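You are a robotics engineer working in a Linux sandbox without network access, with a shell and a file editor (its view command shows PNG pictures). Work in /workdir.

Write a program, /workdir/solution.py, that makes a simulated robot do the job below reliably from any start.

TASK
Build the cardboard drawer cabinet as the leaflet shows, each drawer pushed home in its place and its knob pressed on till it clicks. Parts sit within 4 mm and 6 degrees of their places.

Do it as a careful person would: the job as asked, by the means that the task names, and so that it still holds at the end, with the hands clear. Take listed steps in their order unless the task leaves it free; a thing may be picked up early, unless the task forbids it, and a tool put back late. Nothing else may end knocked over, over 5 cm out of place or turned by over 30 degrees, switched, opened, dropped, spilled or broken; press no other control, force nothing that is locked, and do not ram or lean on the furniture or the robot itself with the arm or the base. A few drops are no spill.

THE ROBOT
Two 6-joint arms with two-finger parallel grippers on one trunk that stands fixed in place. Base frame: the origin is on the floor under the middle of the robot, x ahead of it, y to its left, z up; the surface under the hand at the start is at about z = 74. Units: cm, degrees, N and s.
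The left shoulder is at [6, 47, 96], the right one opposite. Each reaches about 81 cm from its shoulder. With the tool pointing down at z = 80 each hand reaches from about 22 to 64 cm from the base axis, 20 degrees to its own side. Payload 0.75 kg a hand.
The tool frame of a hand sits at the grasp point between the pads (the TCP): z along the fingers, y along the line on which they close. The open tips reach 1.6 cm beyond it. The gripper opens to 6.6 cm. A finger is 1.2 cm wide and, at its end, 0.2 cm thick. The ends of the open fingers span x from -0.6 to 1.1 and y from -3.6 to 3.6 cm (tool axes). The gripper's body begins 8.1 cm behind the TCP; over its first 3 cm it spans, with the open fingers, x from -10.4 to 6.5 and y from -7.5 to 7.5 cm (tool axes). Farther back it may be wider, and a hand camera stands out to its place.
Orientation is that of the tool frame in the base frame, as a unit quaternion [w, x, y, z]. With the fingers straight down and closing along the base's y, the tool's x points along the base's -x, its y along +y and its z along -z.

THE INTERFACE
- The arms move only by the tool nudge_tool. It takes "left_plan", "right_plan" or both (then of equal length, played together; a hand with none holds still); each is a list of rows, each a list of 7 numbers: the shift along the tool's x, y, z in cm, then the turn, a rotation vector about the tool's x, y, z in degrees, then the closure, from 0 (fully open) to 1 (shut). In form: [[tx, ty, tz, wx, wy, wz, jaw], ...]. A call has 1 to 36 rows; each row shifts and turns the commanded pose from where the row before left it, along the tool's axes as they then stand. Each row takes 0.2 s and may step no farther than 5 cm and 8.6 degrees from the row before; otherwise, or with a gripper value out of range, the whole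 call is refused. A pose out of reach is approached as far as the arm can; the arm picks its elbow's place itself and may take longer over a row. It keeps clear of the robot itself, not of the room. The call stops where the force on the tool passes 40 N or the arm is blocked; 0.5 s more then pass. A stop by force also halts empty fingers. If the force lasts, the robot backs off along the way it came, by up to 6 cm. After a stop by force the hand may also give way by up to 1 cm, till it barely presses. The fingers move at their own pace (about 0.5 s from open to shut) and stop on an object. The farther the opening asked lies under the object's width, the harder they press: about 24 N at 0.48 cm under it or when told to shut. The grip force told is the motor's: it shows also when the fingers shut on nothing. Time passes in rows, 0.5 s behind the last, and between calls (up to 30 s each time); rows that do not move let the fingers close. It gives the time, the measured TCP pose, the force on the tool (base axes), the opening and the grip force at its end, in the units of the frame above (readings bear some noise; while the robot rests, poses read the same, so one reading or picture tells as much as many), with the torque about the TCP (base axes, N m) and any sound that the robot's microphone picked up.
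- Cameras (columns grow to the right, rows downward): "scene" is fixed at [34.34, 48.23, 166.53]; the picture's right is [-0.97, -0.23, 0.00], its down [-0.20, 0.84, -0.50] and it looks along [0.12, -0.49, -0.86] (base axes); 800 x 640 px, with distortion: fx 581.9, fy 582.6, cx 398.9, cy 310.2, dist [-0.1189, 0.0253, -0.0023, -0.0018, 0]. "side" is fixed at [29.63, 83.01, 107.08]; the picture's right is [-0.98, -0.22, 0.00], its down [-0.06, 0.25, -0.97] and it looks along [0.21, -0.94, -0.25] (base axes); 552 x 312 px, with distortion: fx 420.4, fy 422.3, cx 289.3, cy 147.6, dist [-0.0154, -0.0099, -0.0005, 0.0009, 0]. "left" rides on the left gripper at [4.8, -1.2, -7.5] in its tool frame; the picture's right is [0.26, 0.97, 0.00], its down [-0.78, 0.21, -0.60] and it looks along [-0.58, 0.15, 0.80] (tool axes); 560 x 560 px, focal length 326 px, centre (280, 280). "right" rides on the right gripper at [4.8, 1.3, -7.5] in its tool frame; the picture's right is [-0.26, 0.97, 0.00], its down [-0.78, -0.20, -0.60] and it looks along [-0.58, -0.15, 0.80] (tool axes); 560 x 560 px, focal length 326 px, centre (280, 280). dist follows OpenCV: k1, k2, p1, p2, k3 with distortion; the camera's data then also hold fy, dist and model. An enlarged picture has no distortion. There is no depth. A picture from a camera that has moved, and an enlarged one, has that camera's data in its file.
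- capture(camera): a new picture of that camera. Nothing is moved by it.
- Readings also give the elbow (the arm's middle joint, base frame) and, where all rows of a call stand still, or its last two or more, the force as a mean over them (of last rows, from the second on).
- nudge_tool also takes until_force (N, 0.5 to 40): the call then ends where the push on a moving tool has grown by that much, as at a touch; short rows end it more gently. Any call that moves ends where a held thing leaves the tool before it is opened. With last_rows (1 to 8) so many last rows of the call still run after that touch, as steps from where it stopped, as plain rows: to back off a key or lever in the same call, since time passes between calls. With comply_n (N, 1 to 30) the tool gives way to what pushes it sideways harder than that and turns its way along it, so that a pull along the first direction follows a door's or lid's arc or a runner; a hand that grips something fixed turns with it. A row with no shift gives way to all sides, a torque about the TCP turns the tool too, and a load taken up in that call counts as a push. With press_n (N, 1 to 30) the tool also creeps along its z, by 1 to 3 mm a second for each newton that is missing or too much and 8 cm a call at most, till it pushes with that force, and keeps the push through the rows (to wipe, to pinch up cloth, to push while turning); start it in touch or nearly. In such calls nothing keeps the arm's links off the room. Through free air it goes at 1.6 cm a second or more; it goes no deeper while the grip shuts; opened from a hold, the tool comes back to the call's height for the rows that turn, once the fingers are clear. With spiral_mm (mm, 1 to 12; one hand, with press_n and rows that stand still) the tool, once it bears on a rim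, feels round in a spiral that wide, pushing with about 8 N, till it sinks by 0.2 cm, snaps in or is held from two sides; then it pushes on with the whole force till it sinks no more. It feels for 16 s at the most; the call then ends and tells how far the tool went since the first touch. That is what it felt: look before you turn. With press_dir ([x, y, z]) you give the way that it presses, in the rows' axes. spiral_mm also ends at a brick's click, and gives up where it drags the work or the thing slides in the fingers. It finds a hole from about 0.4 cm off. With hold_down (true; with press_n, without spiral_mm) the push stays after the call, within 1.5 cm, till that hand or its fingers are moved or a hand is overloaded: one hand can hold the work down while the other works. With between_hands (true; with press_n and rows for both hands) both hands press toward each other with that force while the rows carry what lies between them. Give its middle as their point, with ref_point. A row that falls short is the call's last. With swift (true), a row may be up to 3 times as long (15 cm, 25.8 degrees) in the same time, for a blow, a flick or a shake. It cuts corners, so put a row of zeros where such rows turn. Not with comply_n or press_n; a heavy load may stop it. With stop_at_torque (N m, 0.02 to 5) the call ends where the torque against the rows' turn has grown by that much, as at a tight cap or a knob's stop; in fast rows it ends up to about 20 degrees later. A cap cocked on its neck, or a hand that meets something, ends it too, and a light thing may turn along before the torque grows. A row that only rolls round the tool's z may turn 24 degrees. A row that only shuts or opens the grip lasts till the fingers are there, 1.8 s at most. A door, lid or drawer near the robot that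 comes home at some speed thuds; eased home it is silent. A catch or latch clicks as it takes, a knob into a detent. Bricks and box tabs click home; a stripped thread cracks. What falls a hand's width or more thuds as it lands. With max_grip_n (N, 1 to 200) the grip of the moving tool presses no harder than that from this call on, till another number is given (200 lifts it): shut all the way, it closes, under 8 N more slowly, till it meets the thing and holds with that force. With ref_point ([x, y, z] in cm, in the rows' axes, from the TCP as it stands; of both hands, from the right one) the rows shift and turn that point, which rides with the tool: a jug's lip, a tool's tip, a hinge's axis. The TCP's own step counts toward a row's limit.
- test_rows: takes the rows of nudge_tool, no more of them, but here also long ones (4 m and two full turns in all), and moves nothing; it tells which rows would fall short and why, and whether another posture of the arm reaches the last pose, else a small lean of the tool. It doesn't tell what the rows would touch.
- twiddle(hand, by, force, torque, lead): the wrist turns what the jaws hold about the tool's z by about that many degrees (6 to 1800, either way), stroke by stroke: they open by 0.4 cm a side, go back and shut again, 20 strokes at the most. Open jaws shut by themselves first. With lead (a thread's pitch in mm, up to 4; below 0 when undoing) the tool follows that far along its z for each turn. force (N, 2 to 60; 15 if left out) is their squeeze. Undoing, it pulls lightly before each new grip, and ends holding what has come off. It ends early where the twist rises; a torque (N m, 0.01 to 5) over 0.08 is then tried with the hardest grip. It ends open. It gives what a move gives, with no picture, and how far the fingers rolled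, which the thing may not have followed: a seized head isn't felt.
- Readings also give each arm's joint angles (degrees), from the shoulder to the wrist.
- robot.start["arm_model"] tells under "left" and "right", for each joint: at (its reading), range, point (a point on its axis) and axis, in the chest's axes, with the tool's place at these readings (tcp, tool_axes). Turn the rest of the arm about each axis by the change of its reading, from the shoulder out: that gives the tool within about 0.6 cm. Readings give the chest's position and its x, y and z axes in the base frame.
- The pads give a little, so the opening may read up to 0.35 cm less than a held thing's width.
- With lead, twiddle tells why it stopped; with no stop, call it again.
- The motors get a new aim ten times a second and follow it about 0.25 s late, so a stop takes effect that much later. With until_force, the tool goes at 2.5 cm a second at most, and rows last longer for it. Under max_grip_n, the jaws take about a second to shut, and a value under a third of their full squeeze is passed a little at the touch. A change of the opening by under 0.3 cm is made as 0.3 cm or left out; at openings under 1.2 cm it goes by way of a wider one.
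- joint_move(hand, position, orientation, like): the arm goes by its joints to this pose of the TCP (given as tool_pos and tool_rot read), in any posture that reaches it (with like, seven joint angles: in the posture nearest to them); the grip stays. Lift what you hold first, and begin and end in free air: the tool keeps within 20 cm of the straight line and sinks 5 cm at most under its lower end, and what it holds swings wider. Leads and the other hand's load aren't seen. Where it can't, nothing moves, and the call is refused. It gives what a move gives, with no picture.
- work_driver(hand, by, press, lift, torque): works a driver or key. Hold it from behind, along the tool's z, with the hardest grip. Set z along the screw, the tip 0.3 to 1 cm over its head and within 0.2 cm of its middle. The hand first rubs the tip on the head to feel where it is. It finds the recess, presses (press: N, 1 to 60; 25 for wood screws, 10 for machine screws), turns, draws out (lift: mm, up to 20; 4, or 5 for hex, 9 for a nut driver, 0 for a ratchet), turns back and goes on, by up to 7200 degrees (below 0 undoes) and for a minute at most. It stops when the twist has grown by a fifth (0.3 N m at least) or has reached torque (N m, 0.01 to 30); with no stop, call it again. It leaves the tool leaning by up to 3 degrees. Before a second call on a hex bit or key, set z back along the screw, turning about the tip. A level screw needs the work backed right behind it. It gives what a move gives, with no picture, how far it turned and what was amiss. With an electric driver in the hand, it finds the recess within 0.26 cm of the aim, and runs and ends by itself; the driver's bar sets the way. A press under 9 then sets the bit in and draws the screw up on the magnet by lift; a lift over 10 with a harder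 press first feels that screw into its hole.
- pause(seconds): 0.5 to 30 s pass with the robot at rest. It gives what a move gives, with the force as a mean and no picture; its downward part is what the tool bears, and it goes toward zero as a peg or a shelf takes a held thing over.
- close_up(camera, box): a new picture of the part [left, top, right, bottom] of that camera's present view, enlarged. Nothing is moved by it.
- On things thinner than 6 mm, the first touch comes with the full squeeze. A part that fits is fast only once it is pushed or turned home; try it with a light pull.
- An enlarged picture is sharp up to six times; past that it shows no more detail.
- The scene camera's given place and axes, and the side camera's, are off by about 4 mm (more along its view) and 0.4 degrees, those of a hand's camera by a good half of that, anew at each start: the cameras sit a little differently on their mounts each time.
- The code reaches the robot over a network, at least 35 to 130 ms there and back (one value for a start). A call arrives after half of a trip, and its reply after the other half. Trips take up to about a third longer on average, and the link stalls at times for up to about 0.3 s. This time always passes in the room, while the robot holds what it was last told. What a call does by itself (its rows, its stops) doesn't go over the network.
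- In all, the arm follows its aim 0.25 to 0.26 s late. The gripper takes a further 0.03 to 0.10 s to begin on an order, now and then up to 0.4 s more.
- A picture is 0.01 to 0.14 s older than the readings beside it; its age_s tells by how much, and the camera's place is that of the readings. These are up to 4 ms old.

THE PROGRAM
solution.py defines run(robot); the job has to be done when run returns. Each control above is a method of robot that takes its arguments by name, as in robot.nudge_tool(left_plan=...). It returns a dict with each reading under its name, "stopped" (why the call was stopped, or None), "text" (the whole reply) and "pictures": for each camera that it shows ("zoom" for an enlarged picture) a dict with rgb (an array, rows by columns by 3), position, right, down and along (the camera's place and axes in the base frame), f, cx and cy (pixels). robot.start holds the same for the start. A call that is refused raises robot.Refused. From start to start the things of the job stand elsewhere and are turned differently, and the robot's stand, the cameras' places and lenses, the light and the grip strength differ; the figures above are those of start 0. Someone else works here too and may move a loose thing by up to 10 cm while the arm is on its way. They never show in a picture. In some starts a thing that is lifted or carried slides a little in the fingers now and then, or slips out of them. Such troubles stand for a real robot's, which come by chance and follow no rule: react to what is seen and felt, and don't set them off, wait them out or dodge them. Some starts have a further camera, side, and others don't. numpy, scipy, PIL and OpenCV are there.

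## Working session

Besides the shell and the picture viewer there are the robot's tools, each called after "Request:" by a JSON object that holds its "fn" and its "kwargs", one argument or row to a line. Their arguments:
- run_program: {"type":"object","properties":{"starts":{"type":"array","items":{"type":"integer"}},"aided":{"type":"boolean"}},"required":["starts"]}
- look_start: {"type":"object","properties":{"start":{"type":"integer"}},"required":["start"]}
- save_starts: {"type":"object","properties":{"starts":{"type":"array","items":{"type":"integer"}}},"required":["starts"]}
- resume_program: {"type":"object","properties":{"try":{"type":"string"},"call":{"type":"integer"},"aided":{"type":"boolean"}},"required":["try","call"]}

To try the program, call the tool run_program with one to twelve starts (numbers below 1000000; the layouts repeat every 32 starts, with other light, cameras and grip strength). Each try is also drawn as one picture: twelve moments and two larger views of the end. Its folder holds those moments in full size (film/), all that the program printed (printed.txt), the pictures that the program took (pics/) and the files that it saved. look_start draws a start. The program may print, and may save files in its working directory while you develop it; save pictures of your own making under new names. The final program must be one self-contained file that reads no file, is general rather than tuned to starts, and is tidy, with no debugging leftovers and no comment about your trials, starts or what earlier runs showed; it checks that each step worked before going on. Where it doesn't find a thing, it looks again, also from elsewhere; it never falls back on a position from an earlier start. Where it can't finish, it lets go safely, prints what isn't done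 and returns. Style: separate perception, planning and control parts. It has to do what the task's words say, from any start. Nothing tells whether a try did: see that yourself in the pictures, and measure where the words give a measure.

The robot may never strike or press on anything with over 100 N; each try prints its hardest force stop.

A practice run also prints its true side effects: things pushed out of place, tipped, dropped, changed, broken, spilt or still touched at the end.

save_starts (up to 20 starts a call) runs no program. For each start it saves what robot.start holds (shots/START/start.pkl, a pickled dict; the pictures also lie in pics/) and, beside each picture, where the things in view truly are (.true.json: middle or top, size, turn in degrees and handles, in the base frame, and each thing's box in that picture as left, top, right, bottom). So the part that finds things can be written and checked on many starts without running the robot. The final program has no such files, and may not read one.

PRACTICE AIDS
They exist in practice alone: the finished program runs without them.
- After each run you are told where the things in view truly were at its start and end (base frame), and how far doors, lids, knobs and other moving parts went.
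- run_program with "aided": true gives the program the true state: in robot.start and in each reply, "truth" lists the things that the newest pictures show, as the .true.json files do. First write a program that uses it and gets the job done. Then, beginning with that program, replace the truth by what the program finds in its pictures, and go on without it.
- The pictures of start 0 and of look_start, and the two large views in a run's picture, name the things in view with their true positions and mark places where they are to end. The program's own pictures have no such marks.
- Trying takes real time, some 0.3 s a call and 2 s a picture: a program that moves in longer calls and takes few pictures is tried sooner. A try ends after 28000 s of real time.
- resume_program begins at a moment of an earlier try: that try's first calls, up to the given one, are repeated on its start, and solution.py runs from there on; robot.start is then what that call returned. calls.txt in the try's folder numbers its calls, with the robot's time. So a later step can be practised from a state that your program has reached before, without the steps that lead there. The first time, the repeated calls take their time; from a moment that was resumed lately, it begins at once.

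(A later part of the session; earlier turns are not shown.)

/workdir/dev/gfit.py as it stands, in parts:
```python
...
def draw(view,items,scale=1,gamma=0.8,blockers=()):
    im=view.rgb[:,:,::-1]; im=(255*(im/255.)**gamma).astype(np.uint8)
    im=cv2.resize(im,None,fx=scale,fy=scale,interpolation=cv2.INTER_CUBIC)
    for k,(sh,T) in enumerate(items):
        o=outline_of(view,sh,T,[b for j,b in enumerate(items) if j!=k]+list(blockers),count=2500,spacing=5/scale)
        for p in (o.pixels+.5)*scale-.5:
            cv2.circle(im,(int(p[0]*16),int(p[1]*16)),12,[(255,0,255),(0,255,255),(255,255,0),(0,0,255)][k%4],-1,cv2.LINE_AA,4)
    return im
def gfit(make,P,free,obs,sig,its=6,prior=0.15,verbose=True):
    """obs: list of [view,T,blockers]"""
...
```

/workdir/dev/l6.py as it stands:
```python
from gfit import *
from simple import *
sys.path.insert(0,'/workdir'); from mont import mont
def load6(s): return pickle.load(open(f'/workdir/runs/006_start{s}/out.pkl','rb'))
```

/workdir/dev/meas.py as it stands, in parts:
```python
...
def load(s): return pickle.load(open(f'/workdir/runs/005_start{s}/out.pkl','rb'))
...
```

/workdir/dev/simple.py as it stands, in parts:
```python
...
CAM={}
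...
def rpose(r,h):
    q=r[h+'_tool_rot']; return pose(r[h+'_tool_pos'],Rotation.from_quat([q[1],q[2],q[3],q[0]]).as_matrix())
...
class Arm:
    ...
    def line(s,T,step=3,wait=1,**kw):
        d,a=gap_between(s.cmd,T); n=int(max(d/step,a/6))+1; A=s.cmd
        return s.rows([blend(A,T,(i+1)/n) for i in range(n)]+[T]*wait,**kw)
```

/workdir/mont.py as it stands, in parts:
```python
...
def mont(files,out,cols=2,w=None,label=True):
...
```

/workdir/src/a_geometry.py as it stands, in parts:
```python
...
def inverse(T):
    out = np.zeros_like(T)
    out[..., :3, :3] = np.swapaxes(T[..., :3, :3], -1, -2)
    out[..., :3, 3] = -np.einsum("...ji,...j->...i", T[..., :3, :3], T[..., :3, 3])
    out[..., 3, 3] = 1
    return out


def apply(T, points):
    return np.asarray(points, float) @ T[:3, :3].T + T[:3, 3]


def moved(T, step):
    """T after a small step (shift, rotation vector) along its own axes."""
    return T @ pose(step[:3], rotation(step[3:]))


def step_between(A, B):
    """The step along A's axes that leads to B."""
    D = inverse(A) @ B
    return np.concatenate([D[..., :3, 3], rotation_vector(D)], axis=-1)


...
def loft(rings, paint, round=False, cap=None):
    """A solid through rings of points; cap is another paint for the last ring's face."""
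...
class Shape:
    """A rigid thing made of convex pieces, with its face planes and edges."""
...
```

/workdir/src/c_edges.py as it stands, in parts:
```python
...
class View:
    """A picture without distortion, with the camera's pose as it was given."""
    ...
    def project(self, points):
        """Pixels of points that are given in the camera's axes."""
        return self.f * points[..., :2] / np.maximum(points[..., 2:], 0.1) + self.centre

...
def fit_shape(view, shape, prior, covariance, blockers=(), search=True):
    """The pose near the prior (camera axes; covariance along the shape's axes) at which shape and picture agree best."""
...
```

View /workdir/v/a.png

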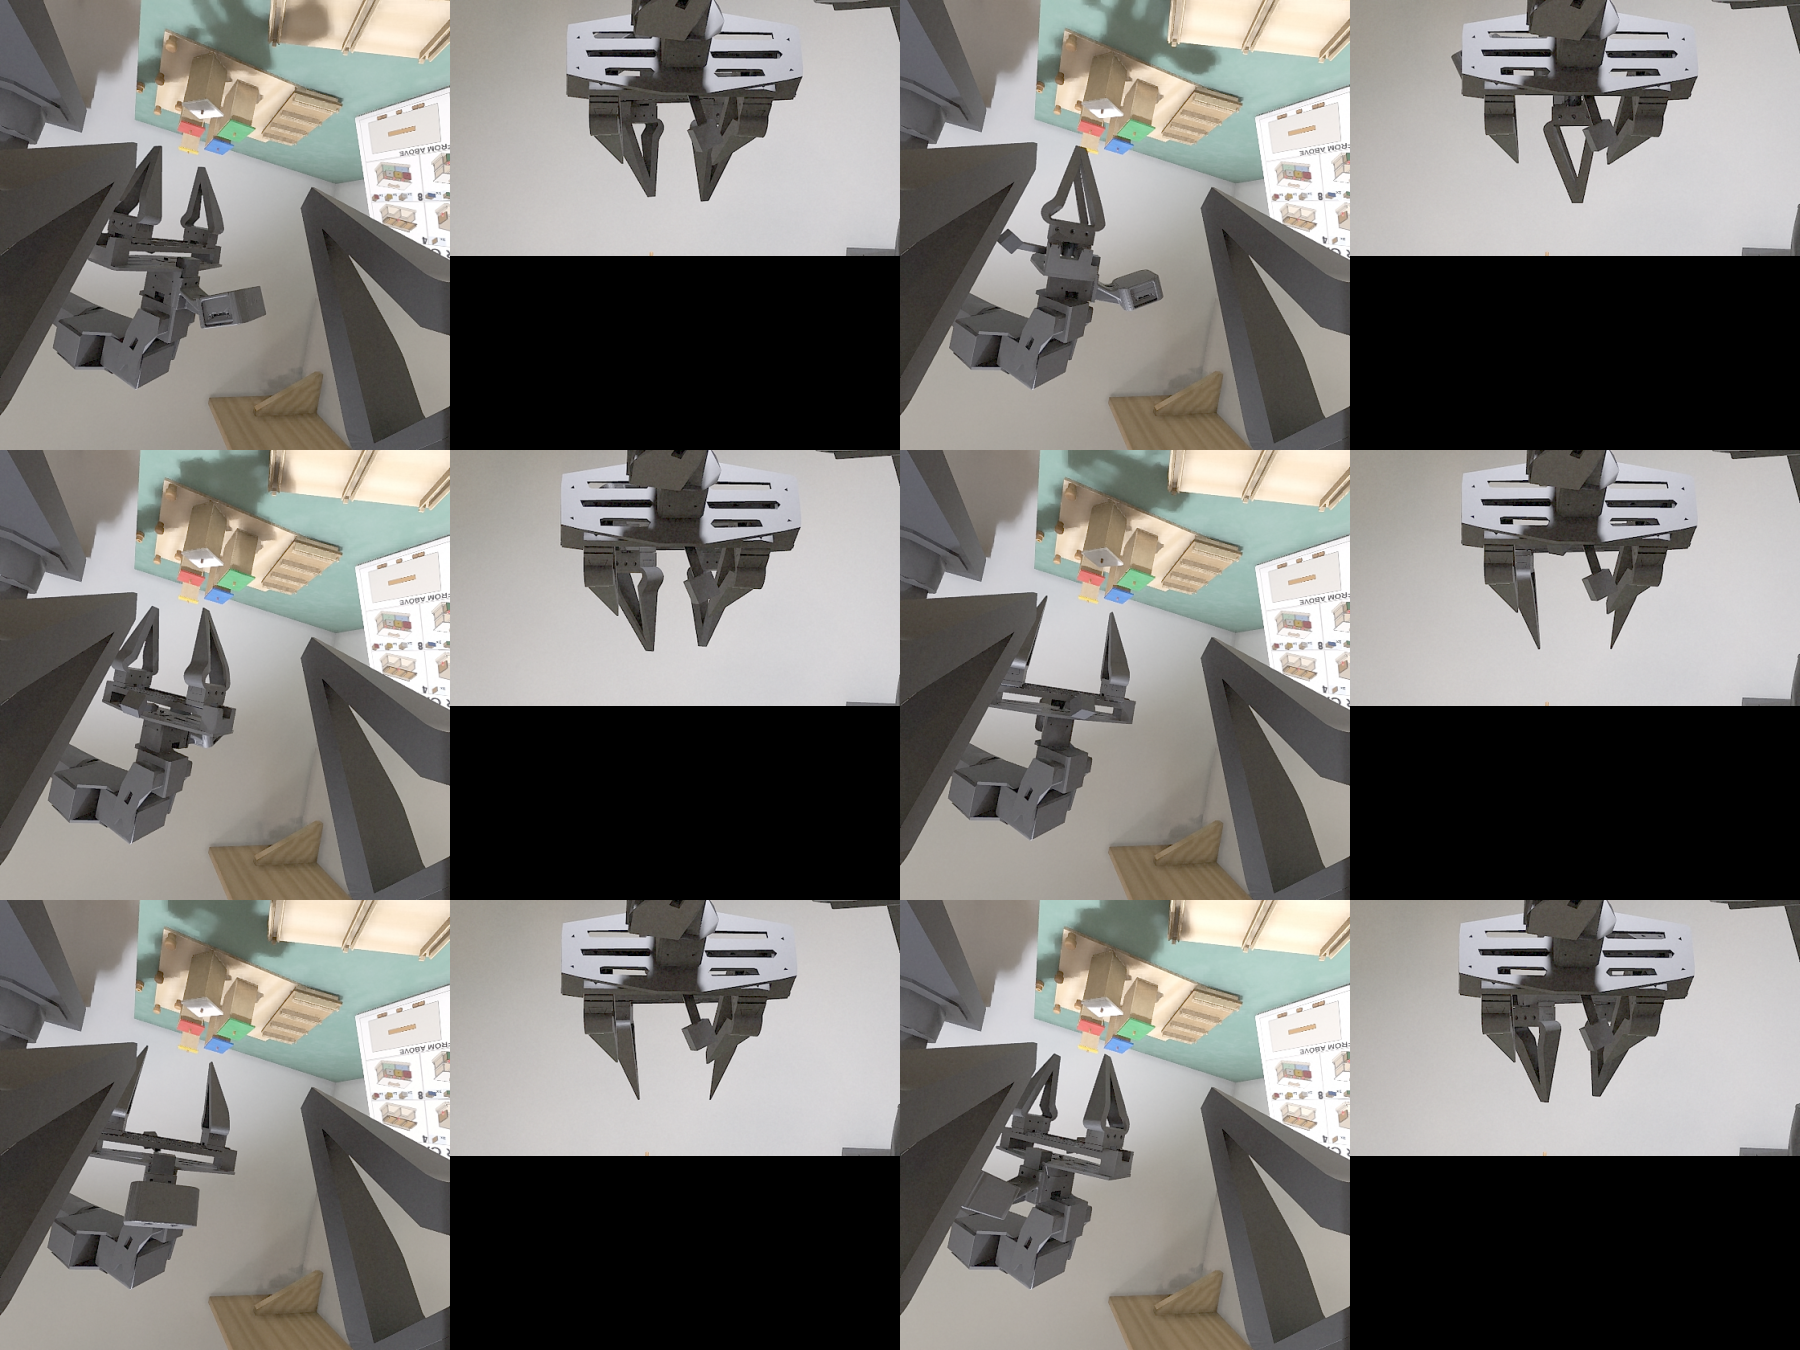

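```bash
cd /workdir/dev && cat > a7.py <<'EOF'
from l6 import *
from p6 import fingers
DARK=(60,60,62)
o=pickle.load(open('/workdir/runs/007_start0/out.pkl','rb'))
def rect(xs,ys,z): return [(xs[0],ys[0],z),(xs[1],ys[0],z),(xs[1],ys[1],z),(xs[0],ys[1],z)]
def grip(w=3.3,sg=1):
    S=[]
    for s in (-1,1):
        S.append(loft([rect((-.25,.85),(s*w,s*(w+.2)),1.6),rect((-1.5,2.4),(s*w,s*(w+1.8)),-4.7)],DARK))
        S.append(box((-1.5,2.4),(s*(w-.3),s*(w+2.3)),(-8.1,-4.7),DARK))
    S+=[box((-2.6,2.6),(-7.5,7.5),(-11,-8.1),DARK),box((-2.6,2.6),(-2.6,2.6),(-22,-11),DARK),box((-10.8,-5.5),(-2.3,2.3),(-14,-9),DARK),box((3.9,6.5),(sg*1.3-1.3,sg*1.3+1.3),(-9.6,-6.9),DARK)]
    return Shape(S)
ims=[]; G=grip()
for e in o:
    if e['tag']=='body' and e['cam'] in('left',):
        v=View(e['pic'],e['cam']); R=e['R'] if isinstance(e['R'],np.ndarray) else None
        T=inverse(v.given)@R
        f=fit_shape(v,Shape([G.solids[i] for i in (0,2,4)]),T,np.diag(np.array([1,1,1,.03,.03,.05])**2))
        print(f.support,step_between(T,f.pose).round(2))
        ims.append(draw(v,[(G,f.pose)],2.5,.5)[400:1300,50:950])
mont(ims[:6],'/workdir/v/a.png',3,600)
EOF
python a7.py
```

```text
0.2892074380164666 [-0.79 -0.93 -2.39 -0.03  0.06  0.01]
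0.48660410877243004 [-1.93 -3.17 -3.1   0.03  0.07 -0.1 ]
0.37746653226388016 [-3.56 -0.76 -2.02  0.04 -0.07 -0.01]
0.3989366986227638 [-1.92  1.76 -1.79  0.04 -0.11  0.01]
0.3935684534941906 [ 1.72 -2.03 -1.72 -0.01  0.1  -0.06]
0.26605001117029814 [ 1.94 -0.47  0.29 -0.02  0.02  0.08]
```

View /workdir/v/a.png

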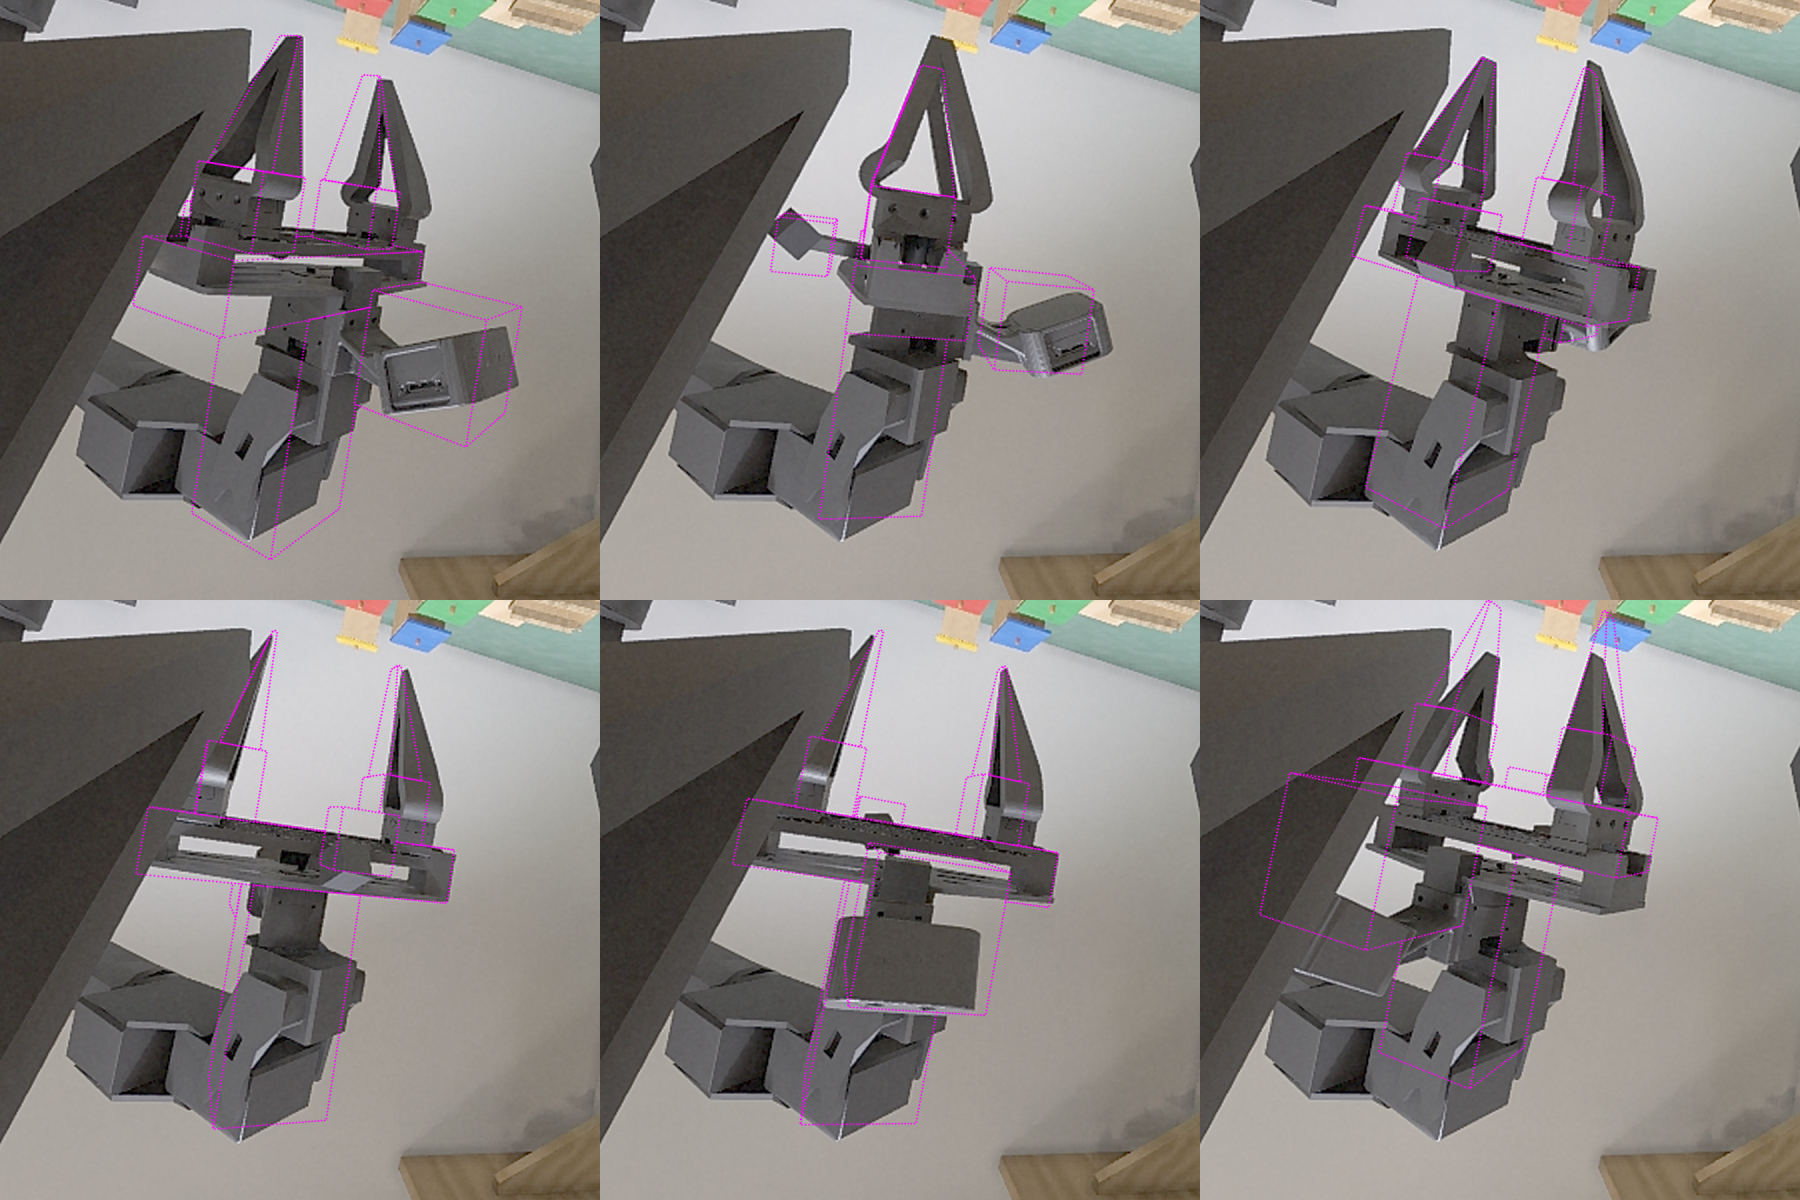

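```bash
cd /workdir/dev && cat > a7.py <<'EOF'
from l6 import *
o=pickle.load(open('/workdir/runs/007_start0/out.pkl','rb'))
ims=[]
for e in o:
    if e['tag']=='open':
        v=View(e['pic'],e['cam']); print(e['oR'],v.f, step_between(CAM['right'],inverse(e['R'])@v.given).round(3))
        im=np.ascontiguousarray((255*(v.rgb[:,:,::-1]/255.)**.45).astype(np.uint8))
        ims.append(im)
mont([ims[i] for i in (0,1,2,4)],'/workdir/v/a.png',2,840)
EOF
python a7.py
```

```text
6.6 326.3 [ 0.071  0.114 -0.01   0.003 -0.003  0.   ]
4.51 326.3 [ 0.04   0.111 -0.001  0.003 -0.003  0.001]
2.51 326.3 [ 0.036  0.124 -0.002  0.005 -0.003  0.001]
0.99 326.3 [ 0.04   0.117 -0.009  0.004 -0.003  0.001]
0.0 326.3 [ 0.045  0.1   -0.008  0.003 -0.004  0.   ]
```

View /workdir/v/a.png

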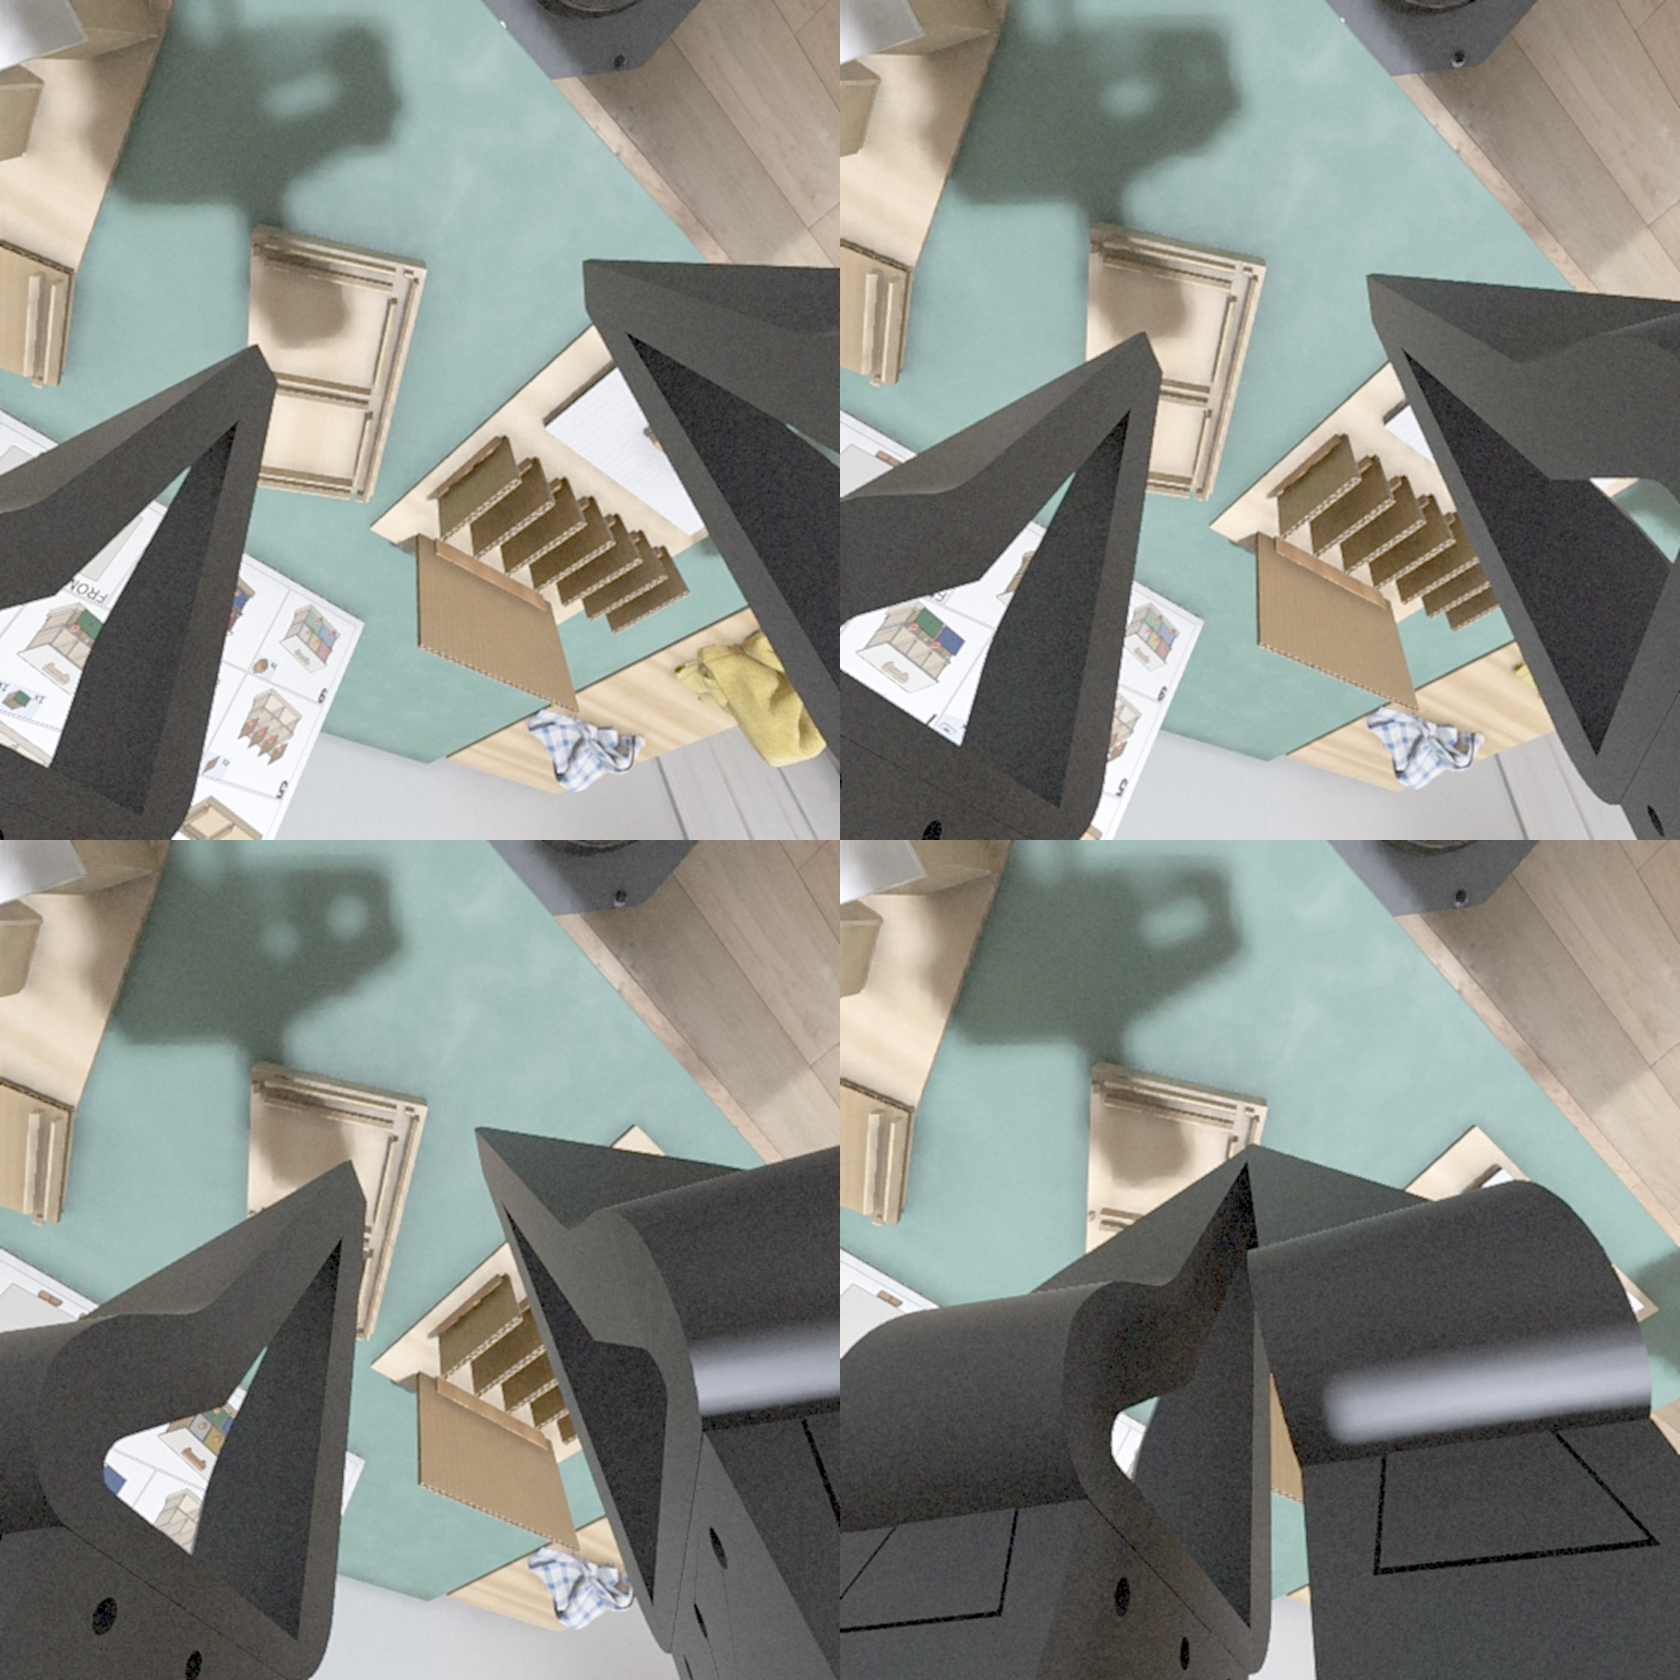

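```bash
cd /workdir/dev && cat > a7b.py <<'EOF'
from l6 import *
from scipy.optimize import least_squares
o=[e for e in pickle.load(open('/workdir/runs/007_start0/out.pkl','rb')) if e['tag']=='open']
V=[(View(o[i]['pic'],'right'),o[i]) for i in (0,1,2,4)]
off=[(0,0),(840,0),(0,840),(840,840)]
D={'tip+':[(0,-1,258,344),(0,1,583,260),(1,-1,1144,332),(1,1,1368,274),(2,-1,351,1160),(2,1,476,1127),(3,1,1253,1146)],
'tip-':[(0,-1,277,381),(0,1,587,308),(1,-1,1162,370),(1,1,1373,320),(2,-1,365,1200),(2,1,483,1173)],
'apex':[(0,-1,237,421),(0,1,627,332),(1,-1,1131,407),(1,1,1406,347),(2,-1,341,1237),(2,1,507,1207)],
'bot':[(0,-1,141,815),(1,-1,1059,808),(1,1,1597,757),(2,-1,297,1640),(2,1,652,1605),(3,-1,1248,1630)],
'bump':[(1,-1,945,490),(1,1,1520,362),(2,-1,195,1312),(2,1,568,1229),(3,-1,1160,1283)],
'inbump':[(1,-1,977,581),(1,1,1547,479),(2,-1,215,1405),(2,1,592,1341),(3,-1,1188,1382)],
'botout':[(0,-1,49,768),(1,-1,961,745),(2,-1,192,1556)]}
K=list(D)
def res(p):
    r=[]
    for k,n in enumerate(K):
        x,dy,z=p[6+3*k:9+3*k]
        for i,s,u,w in D[n]:
            v,e=V[i]; C=moved(inverse(e['R'])@v.given,p[:6])
            r+=list((v.project(apply(inverse(C),[x,s*(e['oR']/2+dy),z]))-((np.array([u,w])-off[i]+.5)/1.5-.5))/1.5)
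    return np.r_[r,p[:3]/.2,p[3:6]/.005]
s=least_squares(res,np.r_[np.zeros(6),np.tile([0,0,-2.],len(K))])
print(s.x[:6].round(3),np.std(s.fun)); [print(n,s.x[6+3*k:9+3*k].round(2)) for k,n in enumerate(K)]
EOF
python a7b.py
```

```text
[-0.128  0.02   0.011  0.001  0.001  0.005] 1.5128691340100455
tip+ [0.94 0.04 1.57]
tip- [0.   0.02 1.51]
apex [ 0.24  0.26 -0.18]
bot [-1.48  0.67 -5.69]
bump [ 2.19  0.48 -4.08]
inbump [ 1.32  0.51 -4.55]
botout [-0.87  1.89 -5.1 ]
```

```bash
cd /workdir/dev && cat > a8.py <<'EOF'
from l6 import *
import json
for s in range(0,32,1):
    st=pickle.load(open(f'/workdir/shots/{s}/start.pkl','rb')); t=json.load(open(f'/workdir/shots/{s}/pics/000_scene.true.json'))['things']
    p=[x for x in t if 'plinth' in x['name']][0]
    M=inverse(rpose(st,'right'))@View(st['pictures']['right'],'r').given
    print(s,p['foot_top_z'][0],p['centre'][:2],p['yaw'],st['chest position'],np.round(st['pictures']['scene']['position']),M[:3,3].round(2),np.round(st['left_tool_pos']),np.round(st['right_tool_pos']))
EOF
python a8.py
```

```text
0 74.0 [54.2, -1.8] 26.0 [-0.0, 0.0, 95.99] [ 34.  48. 167.] [ 4.73  1.31 -7.58] [ 28.   6. 104.] [ 44. -35. 102.]
1 74.0 [55.0, -10.6] 85.0 [0.02, 0.01, 95.99] [ 73.  56. 152.] [ 4.77  1.2  -7.59] [35.  2. 96.] [ 34. -24. 106.]
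2 74.0 [56.4, -2.8] 150.0 [0.0, -0.0, 95.99] [ 29.  53. 170.] [ 4.82  1.21 -7.59] [ 28.   8. 107.] [ 33. -26. 107.]
3 74.0 [47.0, -4.0] 168.0 [-0.01, -0.02, 96.01] [-16.  80. 229.] [ 4.82  1.33 -7.61] [ 28.   8. 106.] [ 41. -32. 108.]
4 74.0 [52.6, -8.1] 156.0 [0.01, 0.01, 96.0] [-31.  70. 223.] [ 4.82  1.3  -7.6 ] [ 28.   4. 106.] [ 39. -31. 102.]
5 74.0 [52.5, -10.8] 99.0 [-0.0, 0.01, 96.01] [ 10.  88. 225.] [ 4.84  1.2  -7.61] [35.  3. 96.] [ 40. -30. 103.]
6 74.0 [59.8, -3.3] -93.0 [0.01, 0.01, 96.01] [ 60.  69. 148.] [ 4.81  1.34 -7.62] [34.  8. 99.] [ 41. -30. 100.]
7 74.0 [50.3, -9.9] -29.0 [0.01, 0.0, 96.0] [ 83.  86. 164.] [ 4.71  1.17 -7.61] [ 35.   7. 103.] [ 42. -33. 107.]
8 74.0 [53.3, -3.1] 39.0 [0.01, 0.0, 96.0] [-46.  66. 218.] [ 4.81  1.24 -7.59] [ 28.   5. 106.] [ 34. -24. 105.]
9 74.0 [52.3, -3.7] 119.0 [0.01, -0.0, 95.99] [ 85.  63. 150.] [ 4.73  1.17 -7.6 ] [ 35.   7. 103.] [ 45. -26.  98.]
10 74.0 [53.7, -11.2] -64.0 [0.01, 0.01, 96.0] [  3.  52. 153.] [ 4.86  1.27 -7.6 ] [35.  5. 96.] [ 39. -38. 101.]
11 74.0 [53.4, -10.9] -138.0 [-0.0, -0.0, 96.01] [-24.  41. 139.] [ 4.69  1.3  -7.62] [ 35.   6. 103.] [ 34. -25. 105.]
12 74.0 [51.9, -4.7] -139.0 [-0.02, -0.01, 96.01] [ -0.  62. 192.] [ 4.75  1.15 -7.59] [ 33.  12. 104.] [ 34. -25. 104.]
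13 74.0 [54.1, -2.7] -111.0 [0.0, -0.0, 96.02] [ 12.  45. 165.] [ 4.71  1.33 -7.64] [35.  5. 96.] [ 45. -31. 101.]
14 74.0 [50.6, -3.4] -69.0 [0.02, 0.01, 96.01] [ 71.  69. 141.] [ 4.78  1.19 -7.63] [ 28.   4. 106.] [ 36. -20. 104.]
15 74.0 [55.2, -2.0] 95.0 [-0.01, 0.0, 95.99] [ 82. 101. 157.] [ 4.81  1.19 -7.6 ] [ 34.  10. 101.] [ 36. -21.  99.]
16 74.0 [51.9, -4.4] 161.0 [-0.01, -0.0, 95.99] [-13.  76. 230.] [ 4.86  1.24 -7.59] [35.  5. 96.] [ 41. -31.  99.]
17 74.0 [51.8, -7.9] 115.0 [-0.0, 0.0, 96.0] [-17.  64. 186.] [ 4.69  1.28 -7.6 ] [ 35.   4. 101.] [ 45. -39. 100.]
18 74.0 [52.7, -4.2] -152.0 [-0.0, -0.01, 96.01] [  2. -45. 169.] [ 4.84  1.23 -7.59] [ 28.   7. 105.] [ 46. -37.  99.]
19 74.0 [51.9, -13.7] -147.0 [-0.01, -0.02, 95.99] [ 16.  41. 175.] [ 4.81  1.34 -7.61] [35.  4. 96.] [ 34. -34. 101.]
20 74.0 [51.8, -7.0] -73.0 [0.02, 0.01, 96.0] [ 29.  85. 145.] [ 4.83  1.21 -7.63] [ 34.  10. 104.] [ 36. -21. 102.]
21 74.0 [54.0, -9.4] 45.0 [0.01, 0.0, 96.0] [ -9.  75. 183.] [ 4.76  1.22 -7.57] [35.  2. 96.] [ 35. -33. 100.]
22 74.0 [54.1, -4.1] -176.0 [-0.01, -0.01, 95.99] [  9.  42. 168.] [ 4.77  1.17 -7.62] [ 34.   7. 100.] [ 37. -29. 102.]
23 74.0 [48.6, -6.0] 168.0 [0.01, -0.0, 96.0] [ 28.  73. 139.] [ 4.69  1.22 -7.59] [ 35.   7. 100.] [ 37. -28. 101.]
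24 74.0 [48.5, -5.8] -95.0 [0.0, -0.0, 96.0] [ 36.  71. 144.] [ 4.69  1.24 -7.6 ] [ 28.   7. 104.] [ 31. -17. 106.]
25 74.0 [53.4, -11.0] -141.0 [0.01, -0.01, 96.02] [-19.  77. 180.] [ 4.7   1.3  -7.65] [35.  0. 96.] [ 40. -43. 100.]
26 74.0 [53.6, -12.4] 1.0 [-0.02, -0.02, 96.01] [ -2.  41. 161.] [ 4.73  1.35 -7.62] [35.  4. 96.] [ 42. -37. 104.]
27 74.0 [55.2, -6.1] 16.0 [-0.01, 0.01, 96.01] [ 32.  70. 142.] [ 4.84  1.26 -7.58] [ 35.   6. 102.] [ 36. -21. 104.]
28 74.0 [50.4, -9.2] 129.0 [0.0, -0.01, 96.01] [ 13.  76. 181.] [ 4.84  1.22 -7.57] [ 34.   8. 103.] [ 42. -35. 101.]
29 74.0 [54.3, -9.9] 150.0 [0.02, 0.0, 95.99] [ 38.  67. 141.] [ 4.75  1.21 -7.6 ] [ 29.   2. 105.] [ 40. -41. 107.]
30 74.0 [51.4, -4.9] -42.0 [0.01, 0.0, 95.99] [ 40.  56. 160.] [ 4.81  1.22 -7.61] [ 28.   7. 108.] [ 31. -16. 106.]
31 74.0 [54.0, -2.2] -115.0 [0.01, -0.0, 96.0] [  4.  25. 172.] [ 4.68  1.29 -7.58] [ 34.  10. 101.] [ 37. -19.  98.]
```

```bash
cd /workdir/dev && cat > g_finger.py <<'EOF'
from l6 import *
DARK=(38,38,40)
def make(w,y0,zt,xt0,xt1,tt,xb0,xb1,tb,xo1,wb):
    S=[]; w=w+y0
    for s in (-1,1):
        S.append(loft([[(xt0,s*w,zt),(xt1,s*w,zt),(xt1,s*(w+tt),zt),(xt0,s*(w+tt),zt)],[(xb0,s*(w+wb),-4),(xb1,s*(w+wb),-4),(xo1,s*(w+tb),-4),(xb0,s*(w+tb),-4)]],DARK))
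    return Shape(S)
P=dict(y0=0,zt=1.55,xt0=-.15,xt1=.8,tt=.05,xb0=-1.7,xb1=2.1,tb=2.0,xo1=2.1,wb=.5)
obs=[]
for s in range(32):
    st=pickle.load(open(f'/workdir/shots/{s}/start.pkl','rb'))
    for h in ('left','right'):
        v=View(st['pictures'][h],h); obs.append([v,inverse(v.given)@rpose(st,h),[]])
mk=lambda **k: make(3.3,**k)
P=gfit(mk,P,[k for k in P if k not in('y0','wb')],obs,[.15,.15,.15,.004,.004,.004],its=8,prior=.4)
D=np.array([step_between(o[3],o[1]) for o in obs]); print(D[0::2].mean(0).round(3),D[1::2].mean(0).round(3),D.std(0).round(3))
ims=[draw(o[0],[(mk(**P),o[1])],1.2,.5) for o in obs[:2]]
for s in (0,19):
  for e in pickle.load(open(f'/workdir/runs/007_start{s}/out.pkl','rb')):
    if e['tag']=='open':
        v=View(e['pic'],'right'); T=obs[2*s+1][3]; sh=make(e['oR']/2,**P)
        f=fit_shape(v,sh,T,np.diag(np.array([.15,.15,.15,.004,.004,.004])**2)); print(s,e['oR'],round(f.support,2),step_between(T,f.pose).round(3))
        if s==0: ims.append(draw(v,[(sh,f.pose)],1.2,.5))
mont(ims[:6],'/workdir/v/a.png',3,560)
EOF
python g_finger.py | cut -c1-400
```

```text
support [0.55, 0.59, 0.49, 0.5, 0.54, 0.55, 0.53, 0.54, 0.58, 0.52, 0.51, 0.52, 0.5, 0.54, 0.49, 0.53, 0.53, 0.51, 0.49, 0.54, 0.48, 0.52, 0.47, 0.52, 0.53, 0.38, 0.53, 0.49, 0.54, 0.52, 0.53, 0.41, 0.52, 0.52, 0.51, 0.51, 0.54, 0.57, 0.42, 0.51, 0.56, 0.55, 0.52, 0.55, 0.53, 0.56, 0.52, 0.55, 0.5, 0.51, 0.48, 0.53, 0.52, 0.57, 0.51, 0.5, 0.53, 0.52, 0.56, 0.56, 0.54, 0.57, 0.54, 0.49]
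{'zt': '1.201±0.005', 'xt0': '-0.092±0.019', 'xt1': '0.892±0.019', 'tt': '0.061±0.006', 'xb0': '-1.926±0.019', 'xb1': '1.905±0.019', 'tb': '2.047±0.003', 'xo1': '2.030±0.019'}
[-0.016 -0.     0.215  0.001  0.003  0.003] [ 0.023  0.038  0.206 -0.001  0.003 -0.004] [0.197 0.141 0.198 0.002 0.002 0.005]
0 6.6 0.59 [ 0.128  0.147  0.241  0.002 -0.001 -0.004]
0 4.51 0.52 [ 0.144  0.147  0.197  0.003 -0.003 -0.006]
0 2.51 0.42 [ 0.15   0.151  0.227  0.005 -0.004 -0.006]
0 0.99 0.38 [ 0.164  0.176  0.247  0.01  -0.003 -0.006]
0 0.0 0.3 [ 0.078  0.222  0.347  0.004 -0.004  0.002]
19 6.6 0.51 [ 0.271 -0.08   0.182 -0.001 -0.    -0.005]
19 4.49 0.42 [ 0.301 -0.071  0.111  0.003 -0.004 -0.007]
19 2.51 0.35 [ 0.304 -0.064  0.147  0.004 -0.004 -0.006]
19 0.99 0.39 [ 0.26  -0.055  0.317  0.004  0.001 -0.   ]
19 0.0 0.23 [ 0.156 -0.032  0.472  0.002 -0.002  0.002]
```

View /workdir/v/a.png

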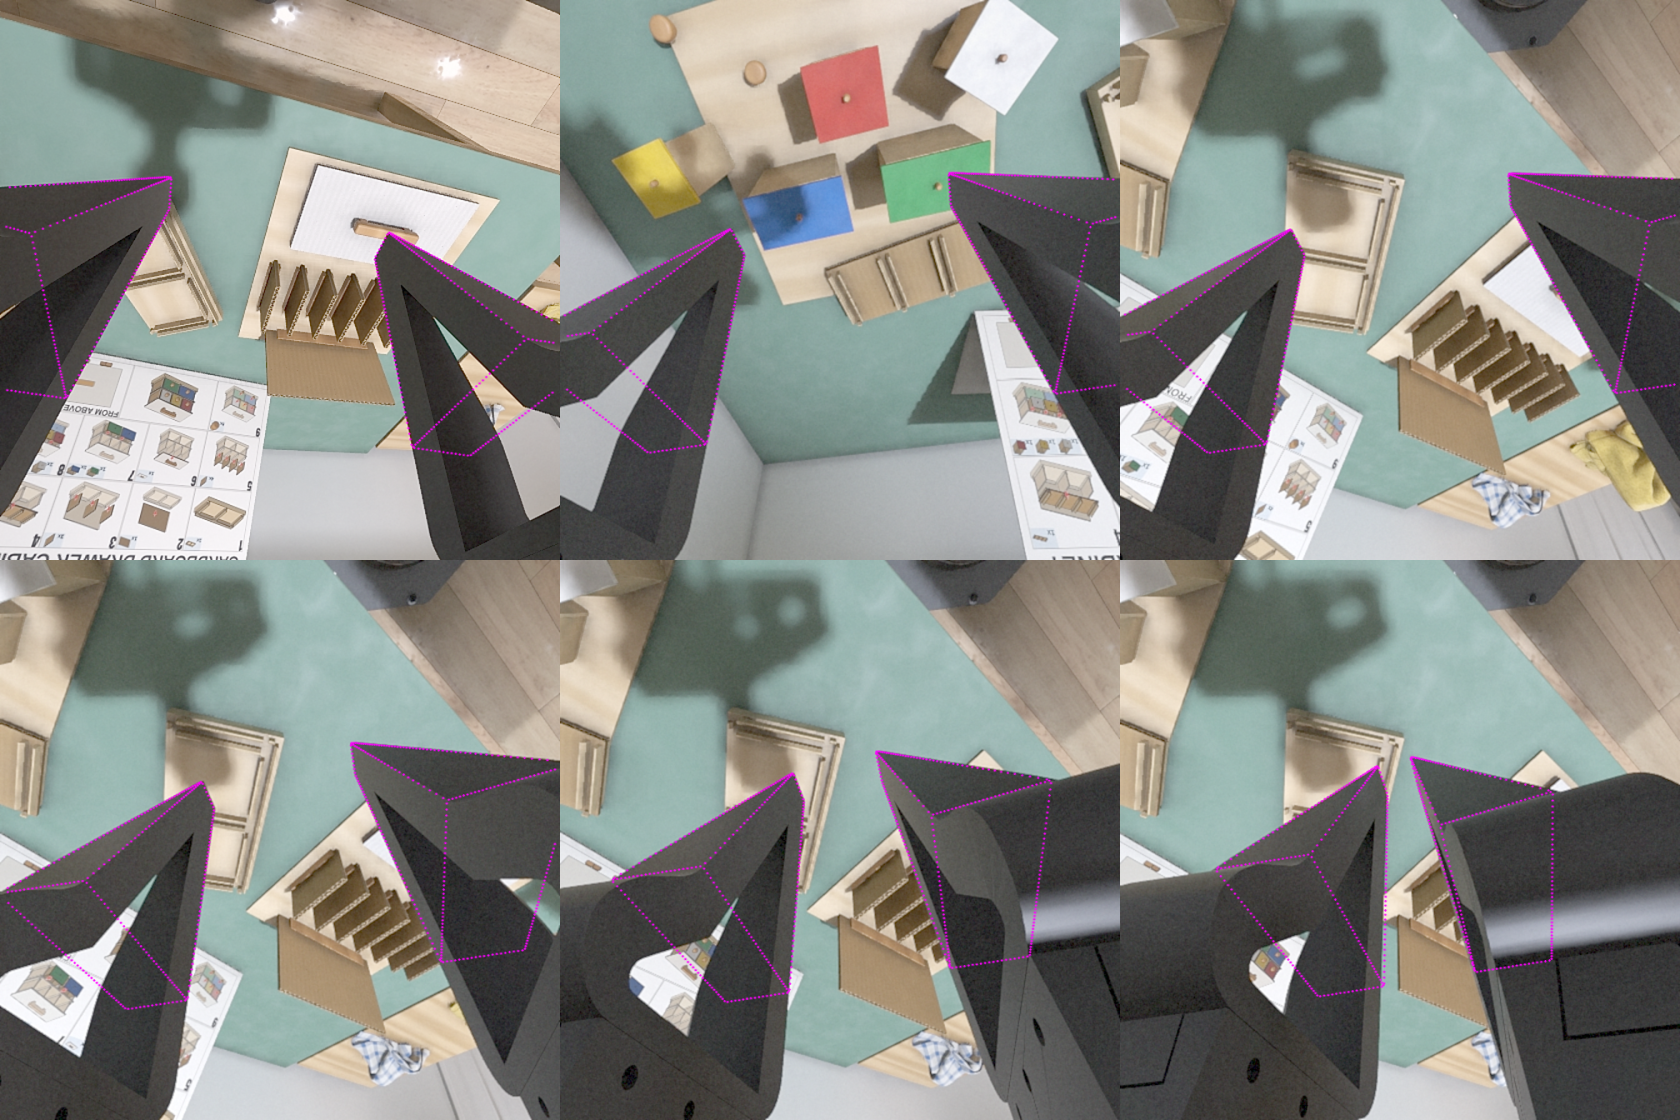

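```bash
cd /workdir/dev && sed -i 's/^P=dict(y0=0,.*/P=dict(y0=0.05,zt=1.57,xt0=-.17,xt1=.83,tt=.06,xb0=-2.0,xb1=1.9,tb=2.05,xo1=2.0,wb=.5)/' g_finger.py && python g_finger.py | cut -c1-400 | sed -n 2,6p
```

```text
{'zt': '1.429±0.005', 'xt0': '-0.173±0.019', 'xt1': '0.821±0.019', 'tt': '0.080±0.006', 'xb0': '-2.053±0.019', 'xb1': '1.898±0.019', 'tb': '2.078±0.003', 'xo1': '2.026±0.019'}
[-0.02   0.027  0.143 -0.001  0.     0.003] [ 0.019  0.014  0.139  0.002  0.    -0.003] [0.202 0.151 0.201 0.003 0.002 0.005]
0 6.6 0.59 [ 0.137  0.134  0.157  0.002 -0.    -0.004]
0 4.51 0.51 [ 0.131  0.128  0.166  0.004 -0.003 -0.005]
0 2.51 0.43 [ 0.084  0.114  0.325  0.006 -0.005 -0.005]
```

```bash
cd /workdir/dev && cat > a9.py <<'EOF'
from l6 import *
ims=[]
xs,ys=np.meshgrid(np.arange(110,0,-.5),np.arange(90,-90,-.5),indexing='ij')
P=np.stack([xs,ys,np.full_like(xs,74)],-1)
for s in range(32):
    st=pickle.load(open(f'/workdir/shots/{s}/start.pkl','rb')); v=View(st['pictures']['scene'],'scene')
    u=v.project(apply(inverse(v.given),P)).astype(np.float32)
    im=cv2.remap(v.rgb[:,:,::-1].copy(),u,None,cv2.INTER_LINEAR)
    for y in (60,0,-60): cv2.line(im,(int((90-y)*2),0),(int((90-y)*2),220),(0,0,255),1)
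    for x in (20,70): cv2.line(im,(0,int((110-x)*2)),(360,int((110-x)*2)),(0,0,255),1)
    cv2.putText(im,str(s),(3,14),0,.5,(0,255,255),1); ims.append(im)
mont(ims[:30],'/workdir/v/a.png',5,360)
EOF
python a9.py
```

```text
(no output)
```

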